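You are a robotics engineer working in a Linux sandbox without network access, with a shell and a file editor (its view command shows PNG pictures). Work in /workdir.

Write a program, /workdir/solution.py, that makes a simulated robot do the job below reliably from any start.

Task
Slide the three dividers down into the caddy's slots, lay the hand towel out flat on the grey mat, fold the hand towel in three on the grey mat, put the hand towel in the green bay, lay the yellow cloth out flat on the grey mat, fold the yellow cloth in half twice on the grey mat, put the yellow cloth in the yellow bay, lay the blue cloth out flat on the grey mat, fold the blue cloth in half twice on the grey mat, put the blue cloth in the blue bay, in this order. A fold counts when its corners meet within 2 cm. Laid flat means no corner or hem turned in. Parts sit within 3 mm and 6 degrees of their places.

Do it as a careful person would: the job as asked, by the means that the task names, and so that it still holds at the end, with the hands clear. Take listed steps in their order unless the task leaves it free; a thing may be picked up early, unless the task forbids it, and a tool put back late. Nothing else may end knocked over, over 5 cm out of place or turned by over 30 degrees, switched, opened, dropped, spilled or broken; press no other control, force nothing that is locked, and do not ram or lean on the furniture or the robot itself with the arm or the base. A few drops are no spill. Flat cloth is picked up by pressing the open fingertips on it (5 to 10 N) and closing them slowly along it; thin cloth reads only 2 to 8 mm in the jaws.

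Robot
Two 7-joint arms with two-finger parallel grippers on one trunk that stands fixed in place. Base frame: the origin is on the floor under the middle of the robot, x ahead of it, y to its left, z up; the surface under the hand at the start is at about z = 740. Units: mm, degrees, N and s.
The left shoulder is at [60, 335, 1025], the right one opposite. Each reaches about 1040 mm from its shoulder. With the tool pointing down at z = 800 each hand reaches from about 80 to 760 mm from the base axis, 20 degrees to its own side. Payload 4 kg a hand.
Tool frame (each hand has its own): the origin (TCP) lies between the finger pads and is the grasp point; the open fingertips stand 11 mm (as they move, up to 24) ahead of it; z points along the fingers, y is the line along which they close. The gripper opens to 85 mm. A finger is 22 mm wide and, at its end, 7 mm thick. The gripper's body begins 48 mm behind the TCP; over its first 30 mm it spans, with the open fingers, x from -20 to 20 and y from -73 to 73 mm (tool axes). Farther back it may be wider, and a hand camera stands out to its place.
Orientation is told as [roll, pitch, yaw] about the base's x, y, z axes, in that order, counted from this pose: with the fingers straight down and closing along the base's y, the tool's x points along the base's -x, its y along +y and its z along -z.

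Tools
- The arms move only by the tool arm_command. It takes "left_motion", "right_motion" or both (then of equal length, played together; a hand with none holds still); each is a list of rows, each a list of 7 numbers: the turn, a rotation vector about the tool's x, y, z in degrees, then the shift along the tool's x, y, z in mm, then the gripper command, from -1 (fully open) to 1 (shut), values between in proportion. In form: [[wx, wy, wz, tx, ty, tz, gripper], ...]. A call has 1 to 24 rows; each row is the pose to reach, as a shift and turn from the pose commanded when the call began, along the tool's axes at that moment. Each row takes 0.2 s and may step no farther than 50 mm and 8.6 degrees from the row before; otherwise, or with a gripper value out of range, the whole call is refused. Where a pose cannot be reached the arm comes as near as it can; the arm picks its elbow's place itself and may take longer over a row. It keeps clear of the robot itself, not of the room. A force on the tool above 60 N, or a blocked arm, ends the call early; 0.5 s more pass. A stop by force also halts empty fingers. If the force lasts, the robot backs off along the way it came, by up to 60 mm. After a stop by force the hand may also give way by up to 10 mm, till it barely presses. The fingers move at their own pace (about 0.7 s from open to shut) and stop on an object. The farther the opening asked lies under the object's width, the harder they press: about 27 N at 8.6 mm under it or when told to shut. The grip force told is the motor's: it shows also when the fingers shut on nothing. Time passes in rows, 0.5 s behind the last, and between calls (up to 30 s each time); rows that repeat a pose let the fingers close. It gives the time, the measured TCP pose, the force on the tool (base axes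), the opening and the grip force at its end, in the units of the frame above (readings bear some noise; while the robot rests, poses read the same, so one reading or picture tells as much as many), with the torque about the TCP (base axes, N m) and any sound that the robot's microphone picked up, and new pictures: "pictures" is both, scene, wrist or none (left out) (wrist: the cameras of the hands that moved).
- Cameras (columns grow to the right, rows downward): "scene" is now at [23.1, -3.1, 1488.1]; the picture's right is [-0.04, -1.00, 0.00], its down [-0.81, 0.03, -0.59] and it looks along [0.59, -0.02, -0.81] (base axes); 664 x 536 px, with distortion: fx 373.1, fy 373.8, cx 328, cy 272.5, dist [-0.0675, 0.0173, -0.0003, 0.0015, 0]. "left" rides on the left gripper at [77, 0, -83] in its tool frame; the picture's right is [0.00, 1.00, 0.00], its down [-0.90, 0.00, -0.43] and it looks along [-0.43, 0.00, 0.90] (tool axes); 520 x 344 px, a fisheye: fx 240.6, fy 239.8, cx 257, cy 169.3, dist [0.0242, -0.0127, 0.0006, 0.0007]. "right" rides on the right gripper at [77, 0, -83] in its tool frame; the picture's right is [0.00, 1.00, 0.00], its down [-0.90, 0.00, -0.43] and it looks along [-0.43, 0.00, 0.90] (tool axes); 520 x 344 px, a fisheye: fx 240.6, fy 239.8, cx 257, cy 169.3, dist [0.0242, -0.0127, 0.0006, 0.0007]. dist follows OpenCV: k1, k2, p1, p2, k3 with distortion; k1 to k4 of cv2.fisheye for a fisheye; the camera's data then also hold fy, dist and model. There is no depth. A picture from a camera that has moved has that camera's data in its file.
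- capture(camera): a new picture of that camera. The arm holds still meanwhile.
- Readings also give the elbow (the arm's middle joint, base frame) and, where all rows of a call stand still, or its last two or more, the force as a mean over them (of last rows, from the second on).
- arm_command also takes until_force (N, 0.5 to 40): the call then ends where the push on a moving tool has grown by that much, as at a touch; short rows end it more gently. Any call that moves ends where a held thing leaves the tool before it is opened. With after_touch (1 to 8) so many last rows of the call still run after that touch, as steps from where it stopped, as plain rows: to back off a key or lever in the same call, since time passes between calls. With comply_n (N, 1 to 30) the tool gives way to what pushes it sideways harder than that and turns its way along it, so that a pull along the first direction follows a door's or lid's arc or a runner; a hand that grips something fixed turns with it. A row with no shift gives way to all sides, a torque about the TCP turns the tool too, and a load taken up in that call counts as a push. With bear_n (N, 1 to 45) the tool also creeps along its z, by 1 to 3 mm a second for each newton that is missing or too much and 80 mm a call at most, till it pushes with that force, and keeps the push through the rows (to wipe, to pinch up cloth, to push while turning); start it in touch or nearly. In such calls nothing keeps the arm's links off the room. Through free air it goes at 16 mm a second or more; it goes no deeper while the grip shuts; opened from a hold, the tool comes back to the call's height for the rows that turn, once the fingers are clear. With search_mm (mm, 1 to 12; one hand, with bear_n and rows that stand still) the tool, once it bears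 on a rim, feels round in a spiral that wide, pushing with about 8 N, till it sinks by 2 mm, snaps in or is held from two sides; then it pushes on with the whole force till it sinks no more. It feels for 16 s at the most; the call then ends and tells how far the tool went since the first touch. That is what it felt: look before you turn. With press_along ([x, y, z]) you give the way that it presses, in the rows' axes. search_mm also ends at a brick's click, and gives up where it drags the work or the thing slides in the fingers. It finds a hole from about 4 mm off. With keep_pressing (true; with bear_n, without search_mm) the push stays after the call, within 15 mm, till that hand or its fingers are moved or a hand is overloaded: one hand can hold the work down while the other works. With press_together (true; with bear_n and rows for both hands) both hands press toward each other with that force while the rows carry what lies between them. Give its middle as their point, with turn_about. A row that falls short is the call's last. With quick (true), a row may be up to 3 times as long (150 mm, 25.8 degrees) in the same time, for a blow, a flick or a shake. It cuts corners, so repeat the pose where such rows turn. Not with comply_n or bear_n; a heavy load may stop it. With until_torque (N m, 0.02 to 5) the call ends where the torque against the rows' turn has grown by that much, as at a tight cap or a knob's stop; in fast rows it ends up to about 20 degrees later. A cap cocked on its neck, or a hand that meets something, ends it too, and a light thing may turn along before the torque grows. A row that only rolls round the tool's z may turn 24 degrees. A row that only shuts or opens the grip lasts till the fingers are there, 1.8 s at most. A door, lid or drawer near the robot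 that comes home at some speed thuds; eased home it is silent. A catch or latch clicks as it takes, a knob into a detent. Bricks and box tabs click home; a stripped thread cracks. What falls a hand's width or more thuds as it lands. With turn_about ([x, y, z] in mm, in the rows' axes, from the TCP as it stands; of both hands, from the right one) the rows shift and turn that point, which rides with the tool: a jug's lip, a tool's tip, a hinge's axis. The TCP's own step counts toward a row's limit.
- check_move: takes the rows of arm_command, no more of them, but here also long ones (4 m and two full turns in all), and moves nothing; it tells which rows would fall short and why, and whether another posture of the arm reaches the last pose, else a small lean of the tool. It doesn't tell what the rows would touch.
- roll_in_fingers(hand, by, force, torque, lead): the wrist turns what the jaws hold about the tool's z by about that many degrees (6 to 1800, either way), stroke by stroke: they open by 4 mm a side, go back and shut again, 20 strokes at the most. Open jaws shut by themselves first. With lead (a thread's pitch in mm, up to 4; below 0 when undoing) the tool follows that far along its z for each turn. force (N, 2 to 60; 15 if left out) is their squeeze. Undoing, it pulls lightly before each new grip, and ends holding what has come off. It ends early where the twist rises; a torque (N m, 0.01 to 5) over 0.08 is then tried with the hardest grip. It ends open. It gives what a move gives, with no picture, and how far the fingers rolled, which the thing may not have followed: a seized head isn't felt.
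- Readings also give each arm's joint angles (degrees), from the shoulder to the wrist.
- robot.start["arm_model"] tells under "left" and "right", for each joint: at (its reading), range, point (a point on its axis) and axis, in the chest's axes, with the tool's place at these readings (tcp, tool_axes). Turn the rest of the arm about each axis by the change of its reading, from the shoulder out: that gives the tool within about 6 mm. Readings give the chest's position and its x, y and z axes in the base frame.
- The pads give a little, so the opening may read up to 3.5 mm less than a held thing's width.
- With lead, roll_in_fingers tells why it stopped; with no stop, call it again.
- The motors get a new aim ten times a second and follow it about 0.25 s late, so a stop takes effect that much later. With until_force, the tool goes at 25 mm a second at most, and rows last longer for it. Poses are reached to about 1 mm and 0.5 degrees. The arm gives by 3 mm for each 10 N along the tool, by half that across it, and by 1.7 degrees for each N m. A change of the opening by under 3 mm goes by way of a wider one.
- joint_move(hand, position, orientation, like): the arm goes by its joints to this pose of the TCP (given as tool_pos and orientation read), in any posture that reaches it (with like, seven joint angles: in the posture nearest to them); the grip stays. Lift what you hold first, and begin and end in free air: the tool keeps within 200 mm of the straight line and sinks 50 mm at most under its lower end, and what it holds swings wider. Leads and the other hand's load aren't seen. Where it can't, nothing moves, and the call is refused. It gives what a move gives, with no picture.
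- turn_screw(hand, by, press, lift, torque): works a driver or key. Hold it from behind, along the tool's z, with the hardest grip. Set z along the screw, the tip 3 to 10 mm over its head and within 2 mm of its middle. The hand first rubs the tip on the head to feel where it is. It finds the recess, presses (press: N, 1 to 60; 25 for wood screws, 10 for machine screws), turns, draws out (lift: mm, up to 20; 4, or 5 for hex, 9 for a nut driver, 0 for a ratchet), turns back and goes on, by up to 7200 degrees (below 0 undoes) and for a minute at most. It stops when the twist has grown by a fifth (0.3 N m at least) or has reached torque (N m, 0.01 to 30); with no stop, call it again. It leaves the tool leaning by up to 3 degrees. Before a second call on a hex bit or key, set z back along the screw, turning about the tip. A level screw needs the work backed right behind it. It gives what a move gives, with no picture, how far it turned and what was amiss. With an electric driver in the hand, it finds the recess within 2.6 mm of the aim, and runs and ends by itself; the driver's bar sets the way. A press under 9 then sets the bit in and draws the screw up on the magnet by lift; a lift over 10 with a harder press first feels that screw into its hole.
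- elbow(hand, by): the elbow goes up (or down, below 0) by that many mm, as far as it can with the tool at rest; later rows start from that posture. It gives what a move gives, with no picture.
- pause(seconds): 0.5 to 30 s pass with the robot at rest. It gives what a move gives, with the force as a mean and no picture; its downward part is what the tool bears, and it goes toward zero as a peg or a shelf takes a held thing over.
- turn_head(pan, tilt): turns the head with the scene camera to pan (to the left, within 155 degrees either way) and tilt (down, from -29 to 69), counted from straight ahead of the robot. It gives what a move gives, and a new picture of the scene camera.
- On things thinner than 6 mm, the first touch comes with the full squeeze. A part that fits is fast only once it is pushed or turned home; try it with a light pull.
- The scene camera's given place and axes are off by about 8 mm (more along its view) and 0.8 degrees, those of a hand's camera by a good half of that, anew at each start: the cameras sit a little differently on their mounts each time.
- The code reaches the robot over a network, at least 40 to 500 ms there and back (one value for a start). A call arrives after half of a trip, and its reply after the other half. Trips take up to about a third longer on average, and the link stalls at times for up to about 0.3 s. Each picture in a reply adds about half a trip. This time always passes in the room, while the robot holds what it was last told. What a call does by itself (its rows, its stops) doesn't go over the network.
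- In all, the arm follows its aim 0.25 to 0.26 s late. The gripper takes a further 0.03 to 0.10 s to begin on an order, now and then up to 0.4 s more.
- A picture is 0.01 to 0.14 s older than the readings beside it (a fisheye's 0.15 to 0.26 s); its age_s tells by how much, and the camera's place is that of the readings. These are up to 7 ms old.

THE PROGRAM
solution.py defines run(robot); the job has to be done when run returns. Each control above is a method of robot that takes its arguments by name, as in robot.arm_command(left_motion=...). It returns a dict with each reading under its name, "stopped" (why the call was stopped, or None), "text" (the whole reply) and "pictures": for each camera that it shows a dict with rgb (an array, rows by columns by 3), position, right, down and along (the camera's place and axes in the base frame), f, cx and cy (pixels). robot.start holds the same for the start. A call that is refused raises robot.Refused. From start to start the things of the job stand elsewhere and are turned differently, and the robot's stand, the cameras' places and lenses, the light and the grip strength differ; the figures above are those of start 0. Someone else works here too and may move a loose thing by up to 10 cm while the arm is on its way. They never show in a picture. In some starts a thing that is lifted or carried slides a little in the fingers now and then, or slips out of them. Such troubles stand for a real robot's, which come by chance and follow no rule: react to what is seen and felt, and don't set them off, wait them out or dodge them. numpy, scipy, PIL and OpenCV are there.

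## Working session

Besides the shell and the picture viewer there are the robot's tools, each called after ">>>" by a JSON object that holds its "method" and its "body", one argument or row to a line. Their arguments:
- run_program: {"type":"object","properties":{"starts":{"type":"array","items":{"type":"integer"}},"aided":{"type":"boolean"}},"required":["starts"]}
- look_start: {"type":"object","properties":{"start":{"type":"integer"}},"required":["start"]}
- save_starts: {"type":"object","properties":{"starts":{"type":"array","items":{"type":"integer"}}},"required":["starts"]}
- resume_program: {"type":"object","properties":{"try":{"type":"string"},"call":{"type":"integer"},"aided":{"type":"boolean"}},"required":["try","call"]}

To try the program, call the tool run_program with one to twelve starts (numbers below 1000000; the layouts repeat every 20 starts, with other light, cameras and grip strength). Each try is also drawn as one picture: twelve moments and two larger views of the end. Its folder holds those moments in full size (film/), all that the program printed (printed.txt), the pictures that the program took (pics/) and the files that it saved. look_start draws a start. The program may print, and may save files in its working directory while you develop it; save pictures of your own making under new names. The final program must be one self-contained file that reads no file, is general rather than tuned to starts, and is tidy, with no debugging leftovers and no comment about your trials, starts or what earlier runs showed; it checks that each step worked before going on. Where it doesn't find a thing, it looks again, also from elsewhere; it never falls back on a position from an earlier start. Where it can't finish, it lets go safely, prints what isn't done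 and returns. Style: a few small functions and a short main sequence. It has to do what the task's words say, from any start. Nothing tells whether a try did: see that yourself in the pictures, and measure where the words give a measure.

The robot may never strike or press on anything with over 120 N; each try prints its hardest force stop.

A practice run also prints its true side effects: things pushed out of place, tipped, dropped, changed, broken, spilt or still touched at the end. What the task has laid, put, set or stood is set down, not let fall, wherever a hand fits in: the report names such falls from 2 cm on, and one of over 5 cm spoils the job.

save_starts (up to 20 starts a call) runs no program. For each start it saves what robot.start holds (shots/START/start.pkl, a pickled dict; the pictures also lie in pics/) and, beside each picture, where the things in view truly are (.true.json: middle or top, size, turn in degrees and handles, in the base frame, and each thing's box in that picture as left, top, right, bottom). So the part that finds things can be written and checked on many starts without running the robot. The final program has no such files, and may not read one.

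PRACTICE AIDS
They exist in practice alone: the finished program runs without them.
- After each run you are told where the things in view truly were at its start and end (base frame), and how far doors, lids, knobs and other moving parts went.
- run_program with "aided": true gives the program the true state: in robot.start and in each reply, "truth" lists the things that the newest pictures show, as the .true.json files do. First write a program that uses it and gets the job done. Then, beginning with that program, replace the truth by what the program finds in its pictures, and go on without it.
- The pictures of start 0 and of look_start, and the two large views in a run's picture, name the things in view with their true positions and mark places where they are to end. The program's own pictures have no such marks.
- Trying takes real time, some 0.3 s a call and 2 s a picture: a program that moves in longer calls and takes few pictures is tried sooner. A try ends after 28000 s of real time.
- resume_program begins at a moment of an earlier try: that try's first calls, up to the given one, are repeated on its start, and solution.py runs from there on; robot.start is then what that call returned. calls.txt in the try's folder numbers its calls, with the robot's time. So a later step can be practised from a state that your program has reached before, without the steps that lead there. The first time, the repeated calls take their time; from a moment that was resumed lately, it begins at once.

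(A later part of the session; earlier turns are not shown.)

View /workdir/view/m.png

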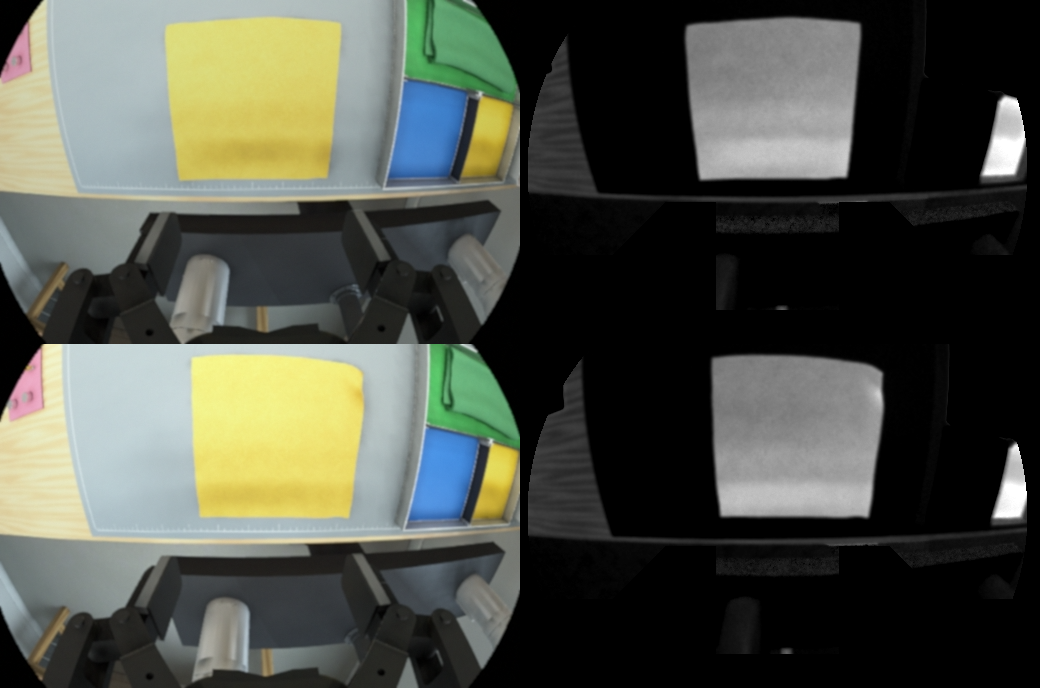

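View /workdir/view/m2.png

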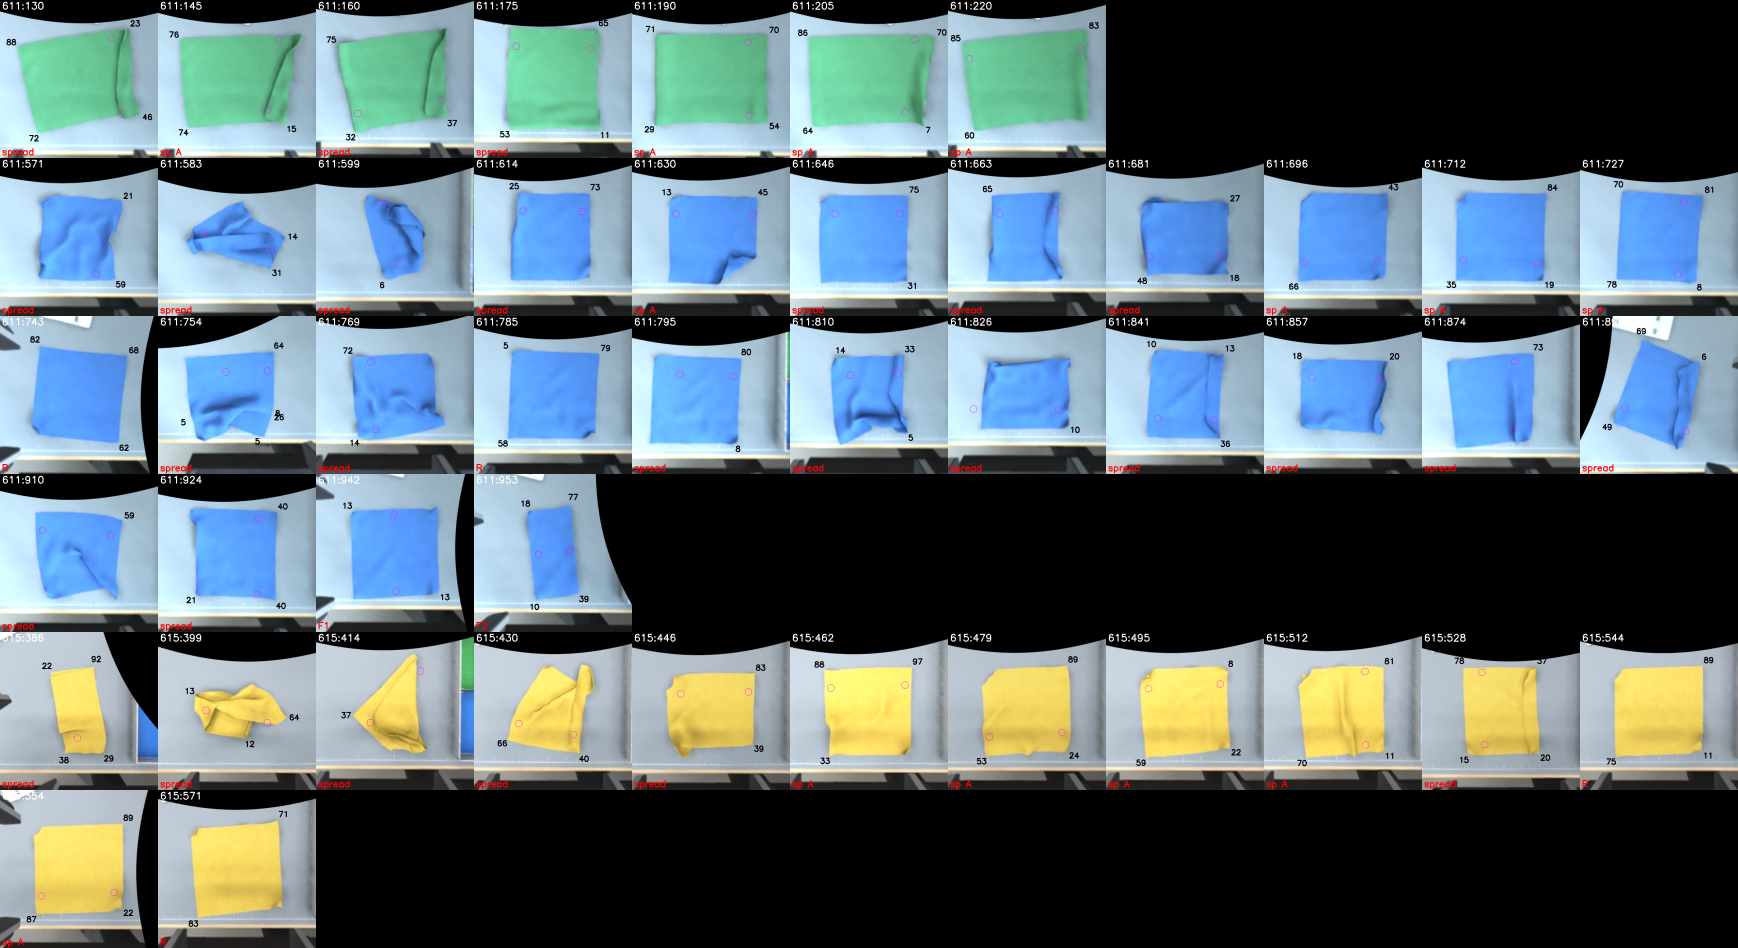

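```bash
cd /workdir && wc -l src/*.py && cat src/sight.py
```

```text
   146 src/base.py
   251 src/caddy.py
   458 src/cloth.py
   113 src/dev.py
   316 src/dividers.py
    94 src/main.py
   229 src/rig.py
   207 src/sight.py
   127 src/vision.py
  1941 total


# ---------------------------------------------------------------- seeing cloth

SIZES = {"green": np.array([346.0, 246.0]), "yellow": np.array([245.0, 245.0]), "blue": np.array([245.0, 245.0])}
HUES = {"green": (-0.475, -0.38), "yellow": (0.215, -0.87), "blue": (-0.415, 0.43)}     # against the mat's
Corner = namedtuple("Corner", "tip at score")


class Outline:
    """A cloth's outline on the mat, counter-clockwise in steps of 1 mm, with the shading inside it."""

    def __init__(self, mask, points, top):
        self.mask, self.grid = mask, points
        self.shade = ndimage.gaussian_filter(np.log(top[..., 1] + 4.0), 1.0)
        cell = points[1, 0, 0] - points[0, 0, 0]
        self.depth = cell * ndimage.distance_transform_edt(mask)
        rim = max(cv2.findContours(np.uint8(mask), cv2.RETR_EXTERNAL, cv2.CHAIN_APPROX_NONE)[0], key=len)[:, 0, ::-1]
        rim = ndimage.gaussian_filter1d(points[0, 0] + cell * rim, 1.2, axis=0, mode="wrap")
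        rim = np.vstack([rim, rim[:1]])
        rim = rim if cv2.contourArea(np.float32(rim), True) > 0 else rim[::-1]
        run = np.concatenate([[0], length(np.diff(rim, axis=0)).cumsum()])
        self.rim = np.column_stack([np.interp(np.arange(run[-1]), run, column) for column in rim.T])
        self.area = mask.sum() * cell ** 2
        self.middle = points[mask].mean(0)

    def stretch(self, first, last):
        return self.rim.take(range(first, last + 1) if first < last else range(first, last - 1, -1), 0, mode="wrap")

    def nearest(self, point):
        return self.rim[length(self.rim - point).argmin()]

    def edge(self, at):
        """A point of the outline and the way that is outward there."""
        piece = self.stretch(at - 10, at + 10)
        return piece[10], bearing(piece[-1] - piece[0]) - 90

    def bow(self, first, last):
        """How far a stretch of the outline strays from a straight line."""
        piece = self.stretch(first, last)
        return np.abs(local([*piece[0], bearing(piece[-1] - piece[0])], piece)[:, 1]).max()

    def corners(self):
        """The outline's tips, those first that look most like the cloth's own corners."""
        ahead, behind = np.roll(self.rim, -18, 0) - self.rim, self.rim - np.roll(self.rim, 18, 0)
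        turns = wrap(bearing(ahead.T) - bearing(behind.T))
        tips = np.flatnonzero((turns == ndimage.maximum_filter1d(turns, 31, mode="wrap")) & (turns > min(35, turns.max() - 1)))
        return sorted((Corner(self.rim[at], at, self.cornerness(at)) for at in tips), key=lambda corner: -corner.score)

    def cornerness(self, at):
        """A cloth's own corner is sharp, square, straight-edged and evenly lit; a fold's is seldom all of that."""
        arms = [self.stretch(at + 5 * k, at + 34 * k) for k in (-1, 1)]
        ways = [unit(arm[15:].mean(0) - arm[:15].mean(0)) for arm in arms]
        normals = np.array([(-way[1], way[0]) for way in ways])
        bent = max(np.std(arm @ normal) for arm, normal in zip(arms, normals))
        tip = np.linalg.lstsq(normals, [arm.mean(0) @ normal for arm, normal in zip(arms, normals)], rcond=None)[0]
        blunt = length(self.stretch(at - 10, at + 10) - tip).min()
        angle = np.degrees(np.arccos(np.clip(ways[0] @ ways[1], -1, 1)))
        near = self.shade[(self.depth > 4) & (length(self.grid - self.rim[at]) < 55)]
        uneven = np.ptp(np.percentile(near, (2, 98))) if near.size else 1.0
        shape = np.exp(-((angle - 90) / 16) ** 2 - (bent / 0.9) ** 2 - (max(blunt - 2, 0) / 2.5) ** 2)
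        return shape * (0.4 + 0.6 * np.exp(-(uneven / 0.17) ** 2))

    def figure(self, way):
        """The corners of the four-sided figure that fits best: rear left, rear right, front right, front left along way."""
        middle, _, turn = cv2.minAreaRect(np.float32(self.rim))
        lines = []
        for outward in way + wrap(turn - way, 90) + np.array([90, 180, 270, 0]):
            out, along = local([*middle, outward], self.rim).T
            side = (out / out.max() > np.abs(along) / along.max()) & (np.abs(along) < 0.88 * along.max())
            slope, offset = np.polyfit(along[side], out[side], 1) if side.sum() > 9 else (0, out.max())
            normal = placed([0, 0, outward], (1, -slope))
            lines.append([*normal, -offset - normal @ middle])
        crossings = np.cross(lines, np.roll(lines, -1, 0))
        return crossings[:, :2] / crossings[:, 2:]

    def sides(self, way=90):
        """The lengths of the figure's sides, along way and across it in turn."""
        figure = self.figure(way)
        return length(figure - np.roll(figure, 1, 0))

    def lack(self, corner):
        return length(self.nearest(corner) - corner)

    def seams(self):
        """How plainly the edge of a layer shows well inside the outline."""
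        valleys = ndimage.gaussian_filter(self.shade, 3.0) - ndimage.gaussian_filter(self.shade, 0.8)
        return np.sort(valleys[self.depth > 15])[-30:].min(initial=1.0)

    def lag(self):
        """How far the smooth part of the top layer stays behind the outline at the most."""
        slope = ndimage.gaussian_gradient_magnitude(self.shade, 0.9)
        top = largest(ndimage.binary_opening(self.mask & (slope - ndimage.grey_opening(slope, 11) < 0.011), iterations=4))
        return ndimage.distance_transform_edt(~top)[self.mask].max()

    def misfit(self):
        """How far the outline and the figure's border lie apart at the most."""
        figure = self.figure(90)
        border = np.linspace(figure, np.roll(figure, 1, 0), 120).reshape(-1, 1, 2)
        gaps = length(border - self.rim)
        return max(gaps.min(0).max(), gaps.min(1).max())


def likeness(room, view, colour):
    """For each pixel: 0 if it has the mat's hue, 1 if it has this cloth's, under a half for all else."""
    hue, table = hues(view.rgb), at_height(TABLE, room.mat)
    mat = np.median(view.sample(hue, table)[room.free & (view.sample(view.clear, table) > 0.9)], axis=0)
    along, across = np.moveaxis(local([*mat, bearing(HUES[colour])], hue) / length(HUES[colour]), -1, 0)
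    return np.float32(along - 1.5 * np.maximum(np.abs(across) - 0.15, 0)) * view.clear


def trace(room, view, colour, points, rise=3.0):
    """The outline of the cloth of this colour, outside its own bay, on a grid of points so high over the mat; or None."""
    level = at_height(points, room.mat + rise)
    like = view.sample(likeness(room, view, colour), level)
    outside = ~room.in_bay(colour, points, 14) & room.on_mat(points, 60)
    core = largest(ndimage.binary_opening((like > 0.7) & outside, iterations=2))
    mask = ndimage.binary_fill_holes(largest((like > 0.48) & ndimage.binary_dilation(core, iterations=5) & outside))
    if mask.mean() * np.ptp(points, axis=(0, 1)).prod() > 2500:
        return Outline(mask, points, view.sample(view.rgb, level))


def spot_cloth(room, colour):
    """A cloth's outline as the head's camera sees it, with the hands out of the way."""
    room.reach(PARK, OPEN)
    for view in room.rig.head_views():
        room.track_caddy(view)
        outline = trace(room, view, colour, TABLE)
        if outline:
            room.map_mat(view, outline.mask)
            return outline
    raise Trouble(f"the {colour} cloth is not to be seen")


def hover(room, rim, margin, lowest=320):
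    """Takes the nearer hand's camera to where it sees all within a margin of these points from above. Gives the hand."""
    rig = room.rig
    hand = min(HANDS, key=lambda h: length(rim.mean(0) - SHOULDER[h][:2]))
    poses = []
    for yaw, pitch in product(range(0, 360, 15), (0, 10, 20)):
        low, high = np.percentile(local([0, 0, yaw], rim), (0, 100), axis=0)
        middle, half = placed([0, 0, yaw], (low + high) / 2), (high - low) / 2 + margin
        poses.append(rig.overlook(hand, at_height(middle, room.mat), max(2.25 * half[0], 1.3 * half[1], lowest), yaw, pitch, 9))
    room.reach({hand: min(poses, key=lambda p: 10 * strain(hand, p) + p[2] + 2 * abs(p[4] - 10)
                          + 0.5 * abs(wind(hand, p) - 200) + 0.3 * abs(wind(hand, p) - wind(hand, rig.pose(hand))))}, OPEN)
    return hand


def view_cloth(room, colour, rim=None, lowest=320):
    """A cloth's outline as a hand's camera sees it; rim is where it should be, if that is known."""
    for margin in (30, 50, 70, 90):
        rim = spot_cloth(room, colour).rim if rim is None else rim
        view, points = room.rig.look(hover(room, rim, margin, lowest)), grid(rim.min(0) - 130, rim.max(0) + 130, 1.0)
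        outline = trace(room, view, colour, points)
        rim = outline and outline.rim
        if outline and not outline.mask[[0, -1]].any() and not outline.mask[:, [0, -1]].any():
            if view.sample(cv2.erode(view.clear, np.ones((7, 7)), borderValue=0), at_height(rim, room.mat + 3)[None]).min() > 0.5:
                layers, layer = min(SIZES[colour].prod() / outline.area, 4), 1.5 if colour != "green" and outline.misfit() < 15 else 3
                return trace(room, view, colour, points, layers * layer) or outline
    raise Trouble(f"the {colour} cloth is not to be seen whole")


def view_bay(room, colour):
    """A view into a bay, always from the same place over it, which also corrects the caddy's pose."""
    middle, half = BAYS[colour]
    for _ in range(2):
        if not room.sure:
            room.reach(PARK, OPEN)
            room.find_caddy()
        eye, way = at_height(placed(room.caddy, middle), room.mat), wrap(room.caddy[2], 180)
        poses = [room.rig.overlook("right", eye, max(260, 1.6 * half[1]), yaw, pitch, 9) for yaw in (way, way + 180) for pitch in (0, 10)]
        room.reach({"right": easiest("right", poses)}, OPEN)
        view = room.sight_caddy("right")
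        if room.sure:
            break
    return view


def trace_in_bay(room, colour):
    """The outline of the cloth in its own bay, or None. It is evenly pale, and paler than the floor was but for glare."""
    view, (empty, caddy), (middle, half) = view_bay(room, colour), room.empty[colour], BAYS[colour]
    points = grid(*placed(room.caddy, middle) + np.outer((-1, 1), [max(half) + 40] * 2), 1.0)
    now, before = (cv2.GaussianBlur(np.float32(seen.sample(seen.rgb, at_height(spots, room.mat + FLOOR + 8))), (0, 0), 1.0)
                   for seen, spots in ((view, points), (empty, placed(caddy, local(room.caddy, points)))))
    pale, was = (-hues(top) @ HUES[colour] / length(HUES[colour]) ** 2 for top in (now, before))
    inside, changes = room.in_bay(colour, points), (pale - was, np.log((now.max(-1) + 4) / (before.max(-1) + 4)))
    paler, lighter = (change - np.median(change[room.in_bay(colour, points, 30) & ~inside]) for change in changes)
    cloth = largest(ndimage.binary_opening(inside & (paler + lighter.clip(None, 0) / 2 > 0.14), iterations=3))
    if cloth.sum() > 1500:
        unlike = np.abs(pale - np.median(pale[cloth]))
        floor = ~inside | ndimage.binary_opening((unlike > 0.07) & (paler < unlike / 2))
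        seeds = np.where(ndimage.binary_erosion(cloth & (unlike < 0.1), iterations=2), 2, floor)
        picture = np.uint8(np.clip(128 + 200 * np.dstack([paler, lighter, paler + lighter]), 0, 255))
        mask = largest(ndimage.binary_closing(cv2.watershed(picture, np.int32(seeds)) == 2, iterations=3))
        if mask.sum() > 2500:
            return Outline(ndimage.binary_fill_holes(mask), points, now)


def find_cloth(room, colour, rim):
    """A cloth's outline, on the mat or else in its own bay."""
    try:
        return view_cloth(room, colour, rim)
    except Trouble:
        outline = trace_in_bay(room, colour)
        if not outline:
            raise
        return outline
```

```bash
cd /workdir && cat src/cloth.py
```

```text
# ---------------------------------------------------------------- handling cloth

HEM = 50.0                          # so much of the cloth stands up between the fingers in a pinch at its edge
ASIDE = 15.0                        # a pinch's distance from a corner
LOOSE = 22.0                        # and from the left end of a small folded cloth, where its layers lie loose
# A folded cloth's hem in a pinch, the hand's slant there, and how much farther its layers spread as it hangs.
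SPINES = {"green": (52, 8.6, 0), "yellow": (31, 4.7, 7), "blue": (31, 4.7, 7)}
WORK = np.array([405.0, 130.0])     # cloth is laid out as near to here as there is room
# Where the fingers meet, the line that they close along, and their first opening. With a slant, the hand leans
# outward by so much and only the outer finger slides; without one, both do.
Pinch = namedtuple("Pinch", "point outward jaw slant")


def at_edge(point, outward, hem=HEM, slant=4.0):
    """A pinch with one finger on the cloth and one on the mat beside it."""
    return Pinch(point - hem * heading(outward), outward, hem + 8, slant)


def leans_to(aim):
    """The way that an aim leans, as a vector; an aim is a pose of the fingertips."""
    return np.sign(aim[3]) * heading(aim[5] - 90)


def centre(aims):
    return np.mean([aim[:2] for aim in aims.values()], 0)


def fingertips(pose, sign=1):
    """The pose of the fingertips from the TCP's; with sign -1 the other way round."""
    return shifted(pose, *sign * TIP * tool_axes(pose)[:, 2])


def lacks(room, poses, drifts):
    """By how much these hands' poses are out of reach, too near the things in the room and too near each other."""
    covers = [balls(hand, pose, drifts and drifts[hand]) for hand, pose in poses.items()]
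    found = [[strain(hand, pose) for hand, pose in poses.items()], room.intrusions(np.vstack([cover[1:9] for cover in covers]))]
    return np.concatenate(found + ([(overlaps(*covers) + covers[0][:, 3:] / 7 + 3).ravel()] if covers[1:] else [])).clip(0)


def leaned(aims, leans):
    """Poses that have the fingertips at their aims, with so much more roll and pitch."""
    return {hand: fingertips(aims[hand] + [0, 0, 0, *lean, 0], -1) for hand, lean in zip(aims, np.reshape(leans, (-1, 2)))}


def leaning(room, aims, roll_cost=1.5, drifts=None, start=None):
    """The least leans with which the hands can have their fingertips at these aims, and how awkward that is."""
    costs = np.tile([roll_cost / 4, 1 / 4], len(aims))
    if not lacks(room, leaned(aims, 0 * costs), drifts).any():
        return 0 * costs, 0.0
    fit = least_squares(lambda leans: np.concatenate([2 * lacks(room, leaned(aims, leans), drifts), costs * leans]),
                        start if np.any(start) else 3.0 * (costs < 1), x_scale=1.0, ftol=2e-2, max_nfev=16)
    return fit.x, length(fit.fun)


def course(aims, keys, way):
    """Aims for hands that move as one. A key is their middle's x, y and height, their turn, and their lean toward way."""
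    keys = np.array(keys, float)
    steps = np.vstack([keys[:1], *[np.linspace(a, b, 2 + int(max(abs(b[3] - a[3]) / 25, length(b[:2] - a[:2]) / 150)))[1:]
                                   for a, b in zip(keys, keys[1:])]])
    return [{hand: np.array([*placed([x, y, turn], aim[:2] - centre(aims)), aim[2] + height,
                             lean * np.sign(wrap(aim[5] + keys[-1, 3] - way)), 0, aim[5] + turn]) for hand, aim in aims.items()}
            for x, y, height, turn, lean in steps]


def slope(end, way, turn, hang, run, lean):
    """Keys that let hanging cloth come to rest, and then lay it down along way over a run that ends at end."""
    heights = [hang + 30] * 3 + [*np.linspace(hang + 10, 17, 5)]
    return [(*end - (1 - k) * run * heading(way), height, turn, lean * (0.3 + 0.7 * k))
            for k, height in zip((0, 0, 0, 0, 0.25, 0.5, 0.75, 1), heights)]


def site(room, way, depth, breadth):
    """The middle of a free place for a cloth that is so deep along way."""
    return room.free_spot(box((0, 0), way, depth, breadth).max(0) + (15, 70), WORK)


def free_turn(hand, aim, point, yaw):
    """The turn that takes a hand from an aim to this yaw at point, the way round that its wrist allows."""
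    goal = np.array([*point, 0, 0, 0, yaw])
    return wrap(yaw - aim[5]) + SIDE[hand] * (wind(hand, goal) - wind(hand, aim) - winding(hand, aim, goal))


def ease(steps):
    """Turns a hand less wherever its wrist would meet its stop on a course. Tells by how much at the most."""
    most = 0
    for before, aims in zip(steps, steps[1:]):
        for hand, aim in aims.items():
            there = wind(hand, before[hand]) + winding(hand, before[hand], aim)
            excess = there - np.clip(there, 36, 342)
            aim[5] -= SIDE[hand] * excess
            most = max(most, abs(excess))
    return most


def plan(room, pinches, route, orders=None):
    """The best aims for these pinches, and what speaks against them; route gives the course that follows from aims."""
    options = []
    for order, turns in product(orders or permutations(HANDS, len(pinches)), product((90, -90), repeat=len(pinches))):
        aims, cost = {}, 0
        for hand, turn, (point, outward, jaw, slant) in zip(order, turns, pinches):
            aims[hand] = np.array([*point, room.mat, slant * turn / 90, 0, outward + turn])
            under = placed([*point + leans_to(aims[hand]) * jaw / 2, outward], grid((-1, -1), (1, 1), 0.25) * (jaw / 2 + 13, 14))
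            cost += 250 * (lookup(np.float32(room.blocked), TABLE, under).mean() + room.in_caddy(under, 5).any())
            cost += 0.01 * abs(wind(hand, aims[hand]) - wind(hand, room.rig.pose(hand)))
            cost += max(-SIDE[hand] * point[1] - 130, 0) / 4 * (len(order) == 1)
        if all(strain(hand, aim) < 250 and 28 < wind(hand, aim) < 350 for hand, aim in aims.items()):
            steps = [aims, *route(aims)]
            options.append((cost + (ease(steps) / 8) ** 1.5, steps))
    best = np.inf, None
    for cost, steps in sorted(options, key=lambda option: option[0]):
        for step, roll_cost, weight in ((steps[0], 20, 1), (steps[-1], 1.5, 0.3), (steps[-5], 1.5, 0.3)):
            cost += weight * leaning(room, step, roll_cost)[1] if cost < best[0] else 0
        best = min(best, (cost, steps[0]), key=lambda found: found[0])
    return best


def scooping(pose, side, jaw, gap, steepest):
    """Where a hand goes from pose as its fingers shut from jaw to gap: the inner one stays, the outer one keeps to the mat."""
    def tips(pose, gap):
        return pose[:3] + np.array([(0, side * gap / 2, TIP - 4), (0, -side * (gap / 2 + 7), TIP - 4)]) @ tool_axes(pose).T

    tilted = pose + [0, 0, 0, side * np.clip(abs(pose[3]) * (jaw / max(gap, 1) - 1), 0, max(steepest - abs(pose[3]), 0)), 0, 0]
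    inner, outer = tips(pose, jaw) - tips(tilted, gap)
    return shifted(tilted, *inner[:2], outer[2])


def press(room, aims, jaw, force):
    """Presses the fingertips, so far apart, on the cloth."""
    rig, receded = room.rig, 0.0022 * max(jaw ** 2 - 2500, 0)
    poses = leaned(aims, leaning(room, aims, 20)[0])
    poses = {hand: shifted(pose, *leans_to(aims[hand]) * jaw / 2, -receded) for hand, pose in poses.items()}
    room.reach({hand: shifted(pose, dz=65) for hand, pose in poses.items()}, jaw)
    stopped = rig.move({hand: shifted(pose, dz=26) for hand, pose in poses.items()}, 120)
    if stopped or any(rig.force(hand)[2] > 6 for hand in aims):
        raise Trouble("a hand was stopped on its way to the cloth")
    rig.move({hand: shifted(pose, dz=1) for hand, pose in poses.items()}, 25, until_force=5)
    rig.grip(aims, jaw, rows=3, bear_n=force)
    if any(rig.pose(hand)[2] > pose[2] + RIM - 6 for hand, pose in poses.items()):
        raise Trouble("something hard lies under the fingers")


def pinch(room, aims, jaw, force=10, steepest=0):
    """Presses the open fingertips on the cloth, shuts them slowly and lifts a little."""
    def follow(hand, gap):
        return scooping(rig.pose(hand), np.sign(aims[hand][3]), rig.opening[hand], gap, steepest)

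    rig = room.rig
    press(room, aims, jaw, force)
    for _ in range(3):
        rig.opening.update({hand: min(rig.width(hand), jaw) for hand in aims})
        if not rig.grip(aims, 0, max(int(max(rig.opening[hand] for hand in aims) / 4.5), 1), follow, bear_n=force):
            break
    if max(map(rig.width, aims)) > 35:
        raise Trouble("something hard lies between the fingers")
    rig.move({hand: shifted(rig.pose(hand), dz=13) for hand in aims}, 60, rest=1)
    check_hold(rig, aims)


def check_hold(rig, hands):
    if not all(rig.holds(hand) for hand in hands):
        raise Trouble("the cloth is not in the fingers")


def carry(room, steps, speed, **options):
    """Takes the fingertips, with the cloth in them, through a course."""
    rig = room.rig
    rig.settle(*steps[0])
    goals = {hand: [rig.pose(hand)] for hand in steps[0]}
    leans = np.ravel([(0, rig.pose(hand)[4]) for hand in goals])
    ease([{hand: rig.pose(hand) for hand in goals}, *steps])
    for aims in steps:
        drifts = {hand: rig.drifts(hand, *in_steps([rig.unwound(hand, [*goals[hand], pose])], 240))[-1]
                  for hand, pose in leaned(aims, leans).items()}
        leans = leaning(room, aims, drifts=drifts, start=leans)[0]
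        for hand, pose in leaned(aims, leans).items():
            goals[hand].append(pose)
    goals = {hand: poses[1:] for hand, poses in goals.items()}
    if rig.clash(goals) > 8:
        raise Clash("the arms would meet")
    stopped = rig.move(goals, speed, **options)
    check_hold(rig, goals)
    if stopped and "until_force" not in options:
        raise Trouble("a hand was stopped with the cloth")
    return stopped


def lay(room, steps, speed, gape=30, draw=((15, 30), (25, 90)), **options):
    """Carries the cloth through a course and lets go; each hand draws off the way it leans, and the hem falls that way."""
    rig = room.rig
    if carry(room, steps, speed, rest=1, **options):
        raise Trouble("a hand was stopped with the cloth")
    rig.grip(steps[-1], gape, rows=1)
    room.let_go = centre(steps[-1])
    rig.move({hand: [shifted(rig.pose(hand), *ahead * leans_to(aim), up) for ahead, up in draw]
              for hand, aim in steps[-1].items()}, 150)


def shift(room, pinches, route, speed, force=10, **release):
    """Pinches the cloth, carries it along a route and lets go."""
    cost, aims = plan(room, pinches, route)
    if cost > 30:
        raise Trouble("the cloth lies awkwardly")
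    pinch(room, aims, pinches[0].jaw, force)
    lay(room, route(aims), speed, **release)


# ---------------------------------------------------------------- spreading

def detour(room, start, end):
    """A point that leads from start to end round the caddy, as far as that is worth the way."""
    def cost(via):
        line = np.vstack([np.linspace(start, via, 30), np.linspace(via, end, 30)])
        over = (np.abs(local(room.caddy, line)) < CADDY_HALF + 45).all(1).mean()
        return (length(via - start) + length(end - via)) * (1 + 3 * over)

    corners = box(room.caddy[:2], room.caddy[2], *2 * CADDY_HALF + 120)
    return min([(start + end) / 2, *corners[corners[:, 0] > 300]], key=cost)


def drawing_out(room, colour, aims):
    """The course on which one hand lets the cloth hang and draws it out along the mat, which brings a corner out."""
    (hand, aim), = aims.items()
    hang = length(SIZES[colour]) - HEM
    run = min(hang + 45, 370)
    end = room.free_spot((100, run / 2 + 10), WORK) + (0, run / 2)
    turn, via = free_turn(hand, aim, end, 180 * (aim[3] <= 0)), detour(room, aim[:2], end - (0, run))
    return course(aims, [(*aim[:2], hang / 2, 0, 0), (*aim[:2], hang + 45, 0, 0), (*via, hang + 45, turn / 2, 0),
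                         *slope(end, 90, turn, hang, run, 30)], 90)


def spread_by_one(room, colour, aims):
    steps, depth = drawing_out(room, colour, aims), length(SIZES[colour])
    lay(room, steps, 220)
    return box(centre(steps[-1]) + (0, HEM - depth / 2), 90, depth, 180)


def line_of(aims):
    """The way from the right hand to the left one, and their distance."""
    apart = (aims["left"] - aims["right"])[:2]
    return 90 + wrap(bearing(apart) - 90), length(apart)


def abreast(aims, span):
    """Two hands' aims, but so far apart and with the fingers closing across the line through them."""
    line = line_of(aims)[0]
    return {hand: np.array([*centre(aims) + SIDE[hand] * span / 2 * heading(line), *aim[2:5], aim[5] + wrap(line - aim[5], 180)])
            for hand, aim in aims.items()}


def laying_out(room, colour, aims, first, ahead=False):
    """The course from a first key on which two hands lay the cloth out; and where it then lies.

    Thin cloth is laid with its pinched hems pointing back, for only then do they fall outward.
    """
    (long, short), (line, span) = SIZES[colour], line_of(aims)
    depth = short if span > 255 else long if abs(span + 2 * ASIDE - short) < 16 else length(SIZES[colour]) - 20
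    reverse = long == short and sum(map(leans_to, aims.values())) @ heading(line - 90) > 0.5
    goal, way, run = (90, 0, 225) if span > 255 or ahead else (180, -90, 275) if reverse else (0, -90, 345)
    breadth = max(span + 2 * ASIDE, short)
    middle = site(room, way, depth, breadth)
    keys = slope(middle + (depth / 2 - HEM) * heading(way), way, goal - line, depth - HEM, run, 45)
    return course(aims, [first, *keys], way), box(middle, way, depth, breadth)


def spread_by_two(room, colour, aims):
    """Lets the cloth hang from two pinches, draws it taut between them and lays it out along the mat."""
    (line, span), hang = line_of(aims), length(SIZES[colour]) - HEM
    middle, spot, turn = centre(aims), room.free_spot((120, 150), WORK + (0, 90)), np.clip(line, 45, 135) - line
    keys = [(*middle + (spot - middle) * far, high * hang, turned * turn, 0)
            for far, high, turned in ((0.05, 0.25, 0.55), (0.15, 0.55, 1), (0.5, 1, 1), (1, 1, 1))]
    carry(room, course(abreast(aims, max(span - 12, 125)), keys, 0), 220)
    carry(room, course(abreast(aims, hang), keys[-1:], 0), 25, until_force=2)
    span = line_of({hand: fingertips(room.rig.pose(hand)) for hand in HANDS})[1] - 7
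    try:
        steps, rim = laying_out(room, colour, abreast(aims, span), keys[-1])
        lay(room, steps, 190)
    except Clash:
        steps, rim = laying_out(room, colour, abreast(aims, span), keys[-1], ahead=True)
        lay(room, steps, 190)
    return rim


def edge_holds(room, colour, outline):
    """For a nearly flat cloth: the ends of each edge, worth more if it is whole.

    The edge that was held last is best left to hang out, unless a hem is turned in: then the opposite one is.
    """
    figure, tucked = outline.figure(90), outline.area < 0.94 * SIZES[colour].prod() and outline.misfit() < 19
    for a, b in zip(figure, np.roll(figure, -1, 0)):
        blunt = max(outline.lack(a), outline.lack(b))
        to_hang = unit((a + b) / 2 - outline.middle) @ unit(room.let_go - outline.middle) * (-1 if tucked else 1) > 0.7
        worth = 30 * np.exp(-np.clip(blunt, 3, 12) / 6 - np.abs(length(b - a) - SIZES[colour]).min() / 12 - (1.3 + tucked) * to_hang)
        yield worth, [at_edge(point, bearing(b - a) - 90) for point in (a + 19 * unit(b - a), b - 19 * unit(b - a))]


def corner_holds(colour, outline):
    """Pairs of corners, and corners with a stretch of edge, each with how likely lifting them is to spread the cloth."""
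    corners, (long, short), aside = outline.corners()[:6], SIZES[colour], int(ASIDE) + 1
    for a, b in combinations(corners, 2):
        span, line = length(a.tip - b.tip), bearing(a.tip - b.tip)
        ends = [min(c.at - aside, c.at + aside, key=lambda at: abs(heading(outline.edge(at)[1] - line)[0])) for c in (a, b)]
        straight = outline.bow(a.at, a.at + int(wrap(b.at - a.at, len(outline.rim)))) < 16
        edge = 8 if straight and abs(span - short) < 14 else 5 if straight and abs(span - long) < 14 else 0.3 if span > long + 14 else 1
        if span > 130:
            yield (a.score + 0.08) * (b.score + 0.08) * edge, [at_edge(*outline.edge(at)) for at in ends]
    for corner, k in product(corners[:3], (1, -1)):
        runs = [run for run in range(150, 240, 15) if outline.bow(corner.at, corner.at + k * run) < 11]
        if runs:
            yield 0.6 * corner.score ** 1.5 * runs[-1] / 200, [at_edge(*outline.edge(corner.at + k * r)) for r in (aside, runs[-1] - 14)]


def holds(room, colour, outline):
    """Ways to take hold of a cloth that is to be spread, as their worth and their pinches."""
    share, misfit, corners = outline.area / SIZES[colour].prod(), outline.misfit(), outline.corners()[:3]
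    for corner, k in product(corners, (16, -16)):
        yield 0.05 * (corner.score + 0.08), [at_edge(*outline.edge(corner.at + k))]
    if share > 0.86 and misfit < 30:
        yield from edge_holds(room, colour, outline)
    elif share < 0.56 and misfit < 15:          # folded: only its top layer is taken
        for corner in corners:
            outward = outline.edge(corner.at)[1]
            yield corner.score + 0.2, [Pinch(corner.tip - 52 * heading(outward), outward, 50, 0)]
    else:
        yield from corner_holds(colour, outline)


def spread(room, colour, outline):
    """Lifts the cloth by the most promising one or two places and lays it out again. Tells where it lies."""
    def route(aims):
        if len(aims) == 1:
            return drawing_out(room, colour, aims)
        return laying_out(room, colour, abreast(aims, line_of(aims)[1]), (*centre(aims), 200, 0, 0))[0]

    options = [(worth * room.chance.lognormal(0, 0.4 + 0.5 * room.setbacks), pinches) for worth, pinches in holds(room, colour, outline)]
    best, choice = 0, None
    for worth, pinches in sorted(options, key=lambda option: -option[0]):
        if worth > best:
            cost, aims = plan(room, pinches, route)
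            if cost < 25 and worth * np.exp(-cost / 12) > best:
                best, choice = worth * np.exp(-cost / 12), (aims, pinches[0].jaw)
    if choice is None:
        return fetch(room, colour, outline)
    pinch(room, *choice)
    return (spread_by_two if len(choice[0]) == 2 else spread_by_one)(room, colour, choice[0])


def fetch(room, colour, outline):
    """Draws out a cloth that has no edge free, by a place that is well clear of the caddy's walls."""
    spots, depths = outline.grid[outline.mask][::37], outline.depth[outline.mask][::37]
    clearances = length(spots[:, None] - room.walls()).min(1)
    reaches = np.min([length(spots - SHOULDER[hand][:2]) for hand in HANDS], 0)
    worths = depths.clip(0, 25) + 3 * clearances.clip(0, 55) - (reaches - 700).clip(0)
    spot = spots[room.chance.normal(worths, 1 + 3 * room.setbacks).argmax()]
    plans = [plan(room, [Pinch(spot, way, 48, 0)], lambda aims: drawing_out(room, colour, aims)) for way in range(0, 180, 45)]
    aims = min(plans, key=lambda found: found[0])[1]
    if aims is None or length(spot - room.walls()).min() < 40:
        raise Trouble(f"the {colour} cloth is out of reach")
    pinch(room, aims, 48, 7)
    return spread_by_one(room, colour, aims)


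def smooth_corner(room, colour, outline):
    """Holds the cloth down with one finger, and strokes its bluntest corner outward with the other."""
    rig, corner = room.rig, max(outline.figure(90), key=outline.lack)
    way, inside, jaw = unit(corner - outline.middle), 1.5 * outline.lack(corner) + 12, 12
    cost, aims = plan(room, [Pinch(corner - inside * way, bearing(way), jaw, -2.7)], lambda aims: [aims] * 5)
    if cost > 30:
        raise Trouble("the cloth lies awkwardly")
    press(room, aims, jaw, 6)
    rig.grip(aims, min(jaw + inside + 10, 75), 11, lambda hand, gap: shifted(rig.pose(hand), *way * (gap - jaw) / 2), bear_n=6)
    return outline.rim


def put_down(room, colour):
    """Ends a move that went wrong: cloth that is still aloft is laid down by one hand."""
    rig = room.rig
    aloft = [hand for hand in HANDS if rig.holds(hand) and rig.pose(hand)[2] > room.mat + 80][:1]
    shut = [hand for hand in HANDS if rig.opening[hand] < 20 and hand not in aloft]
    if shut:
        rig.grip(shut, 45, rows=1)
    for hand in aloft:
        room.reach({hand: rig.pose(hand)})
        spread_by_one(room, colour, {hand: np.array([*fingertips(rig.pose(hand))[:2], room.mat, 0, 0, rig.pose(hand)[5]])})


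# ---------------------------------------------------------------- folding and stowing

def near_ends(left, right):
    """The places for two pinches on a line across a cloth."""
    way = unit(left - right)
    return left - (LOOSE if length(left - right) < 150 else ASIDE) * way, right + ASIDE * way


def crease(outline, way, share, jaw=48):
    """Pinches on a line across way, this share of the way from the rear edge; the cloth's depth and breadth."""
    rear_left, rear_right, front_right, front_left = outline.figure(way)
    left, right = rear_left + share * (front_left - rear_left), rear_right + share * (front_right - rear_right)
    pinches = [Pinch(point, bearing(left - right) - 90, jaw, 0) for point in near_ends(left, right)]
    return pinches, length(front_left + front_right - rear_left - rear_right) / 2, length(left - right)


def fold_in_half(room, colour, outline, way=-83, jaw=48, force=10):
    """Lifts the cloth by its middle line and lays both halves down together, with the fold toward way."""
    pinches, depth, breadth = crease(outline, way, 0.5, jaw)
    hang, middle = (depth - jaw) / 2, site(room, way, depth / 2, breadth)
    keys = slope(middle + (depth / 4 - jaw / 2) * heading(way), way, wrap(way - pinches[0].outward), hang, hang + 35, 30)
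    shift(room, pinches, lambda aims: course(aims, [(*centre(aims), k * hang, 0, 0) for k in (0.6, 1.2)] + keys, way), 115, force=force)
    return box(middle, way, depth / 2, breadth)


def fold_in_three(room, colour, outline, draw=((30, 0), (40, 80))):
    """Lifts the towel by the line at a third, lays its long part out and turns the rest back onto that."""
    pinches, depth, breadth = crease(outline, 90, 0.322)
    middle, turn, hang = site(room, 90, depth / 3, breadth) + (0, 30), wrap(90 - pinches[0].outward), depth * 0.678 - 22
    x, tail = middle - (0, depth / 6)
    path = [*[(-40, hang + 25, 0)] * 3, (-40, hang + 8, 0), (70, 138, 0), (185, 60, 0), (150, 88, 5), (118, 100, 10),
            (73, 76, 24), (38, 48, 35), (15, 26, 40)]
    keys = [(x, tail + ahead, height, turn, lean) for ahead, height, lean in path]
    shift(room, pinches, lambda aims: course(aims, [(*centre(aims), k * hang, 0, 0) for k in (0.5, 0.8)] + keys, -90), 120, draw=draw)
    return box(middle, 90, depth / 3, breadth)


def fold_again(room, colour, outline):
    return fold_in_half(room, colour, outline, 7, 66, 16)


def turn_to_bay(room, colour):
    """The way that the fold round all a cloth's layers faces on the mat, and the way that it is to face in the bay."""
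    return (90, 180 + wrap(room.caddy[2], 180)) if colour == "green" else (7, wrap(room.caddy[2], 90))


def stow(room, colour, outline):
    """Takes the folded cloth by the fold that runs round all its layers, the towel at both ends, and lays it down in its bay."""
    def route(aims):
        back, turn = centre(aims) - 25 * heading(outward), wrap(way - outward)
        keys = [(*bay + (11 - depth / 2 + ahead) * heading(way), height, turn, 28) for ahead, height in path]
        return course(aims, [(*back, 0.7 * hang, 0, 10), (*back, depth + 35, 0, 10), *keys], way)

    view_bay(room, colour)
    bay, (spine, way), (hem, slant, spare) = placed(room.caddy, BAYS[colour][0]), turn_to_bay(room, colour), SPINES[colour]
    rear_left, rear_right, front_right, front_left = outline.figure(spine)
    outward, depth = bearing(front_left - front_right) - 90, length(front_left + front_right - rear_left - rear_right) / 2
    hem += spare * room.setbacks
    hang = depth - hem
    path = [(3 * spare, depth + 35)] * 3 + [(-spare, FLOOR + 8 + hang + spare)]
    path += [(k * hang, FLOOR + 18 + (hang - 10) * (1 - k ** 1.3)) for k in (0.3, 0.55, 0.8, 1)]
    ends = near_ends(front_left, front_right) if colour == "green" else [outline.nearest((front_left + front_right) / 2)]
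    cost, aims = plan(room, [at_edge(end, outward, hem, slant) for end in ends], route, [HANDS[::-1]])
    if cost > 30:
        raise Trouble("the cloth lies awkwardly")
    pinch(room, aims, hem + 8, steepest=21)
    if min(map(room.rig.thickness, aims)) < 5.8:
        raise Trouble("not all layers are in the fingers")
    steps = route(aims)
    carry(room, steps[:-5], 130)
    lay(room, steps[-5:], 25, 34, until_force=10)
```

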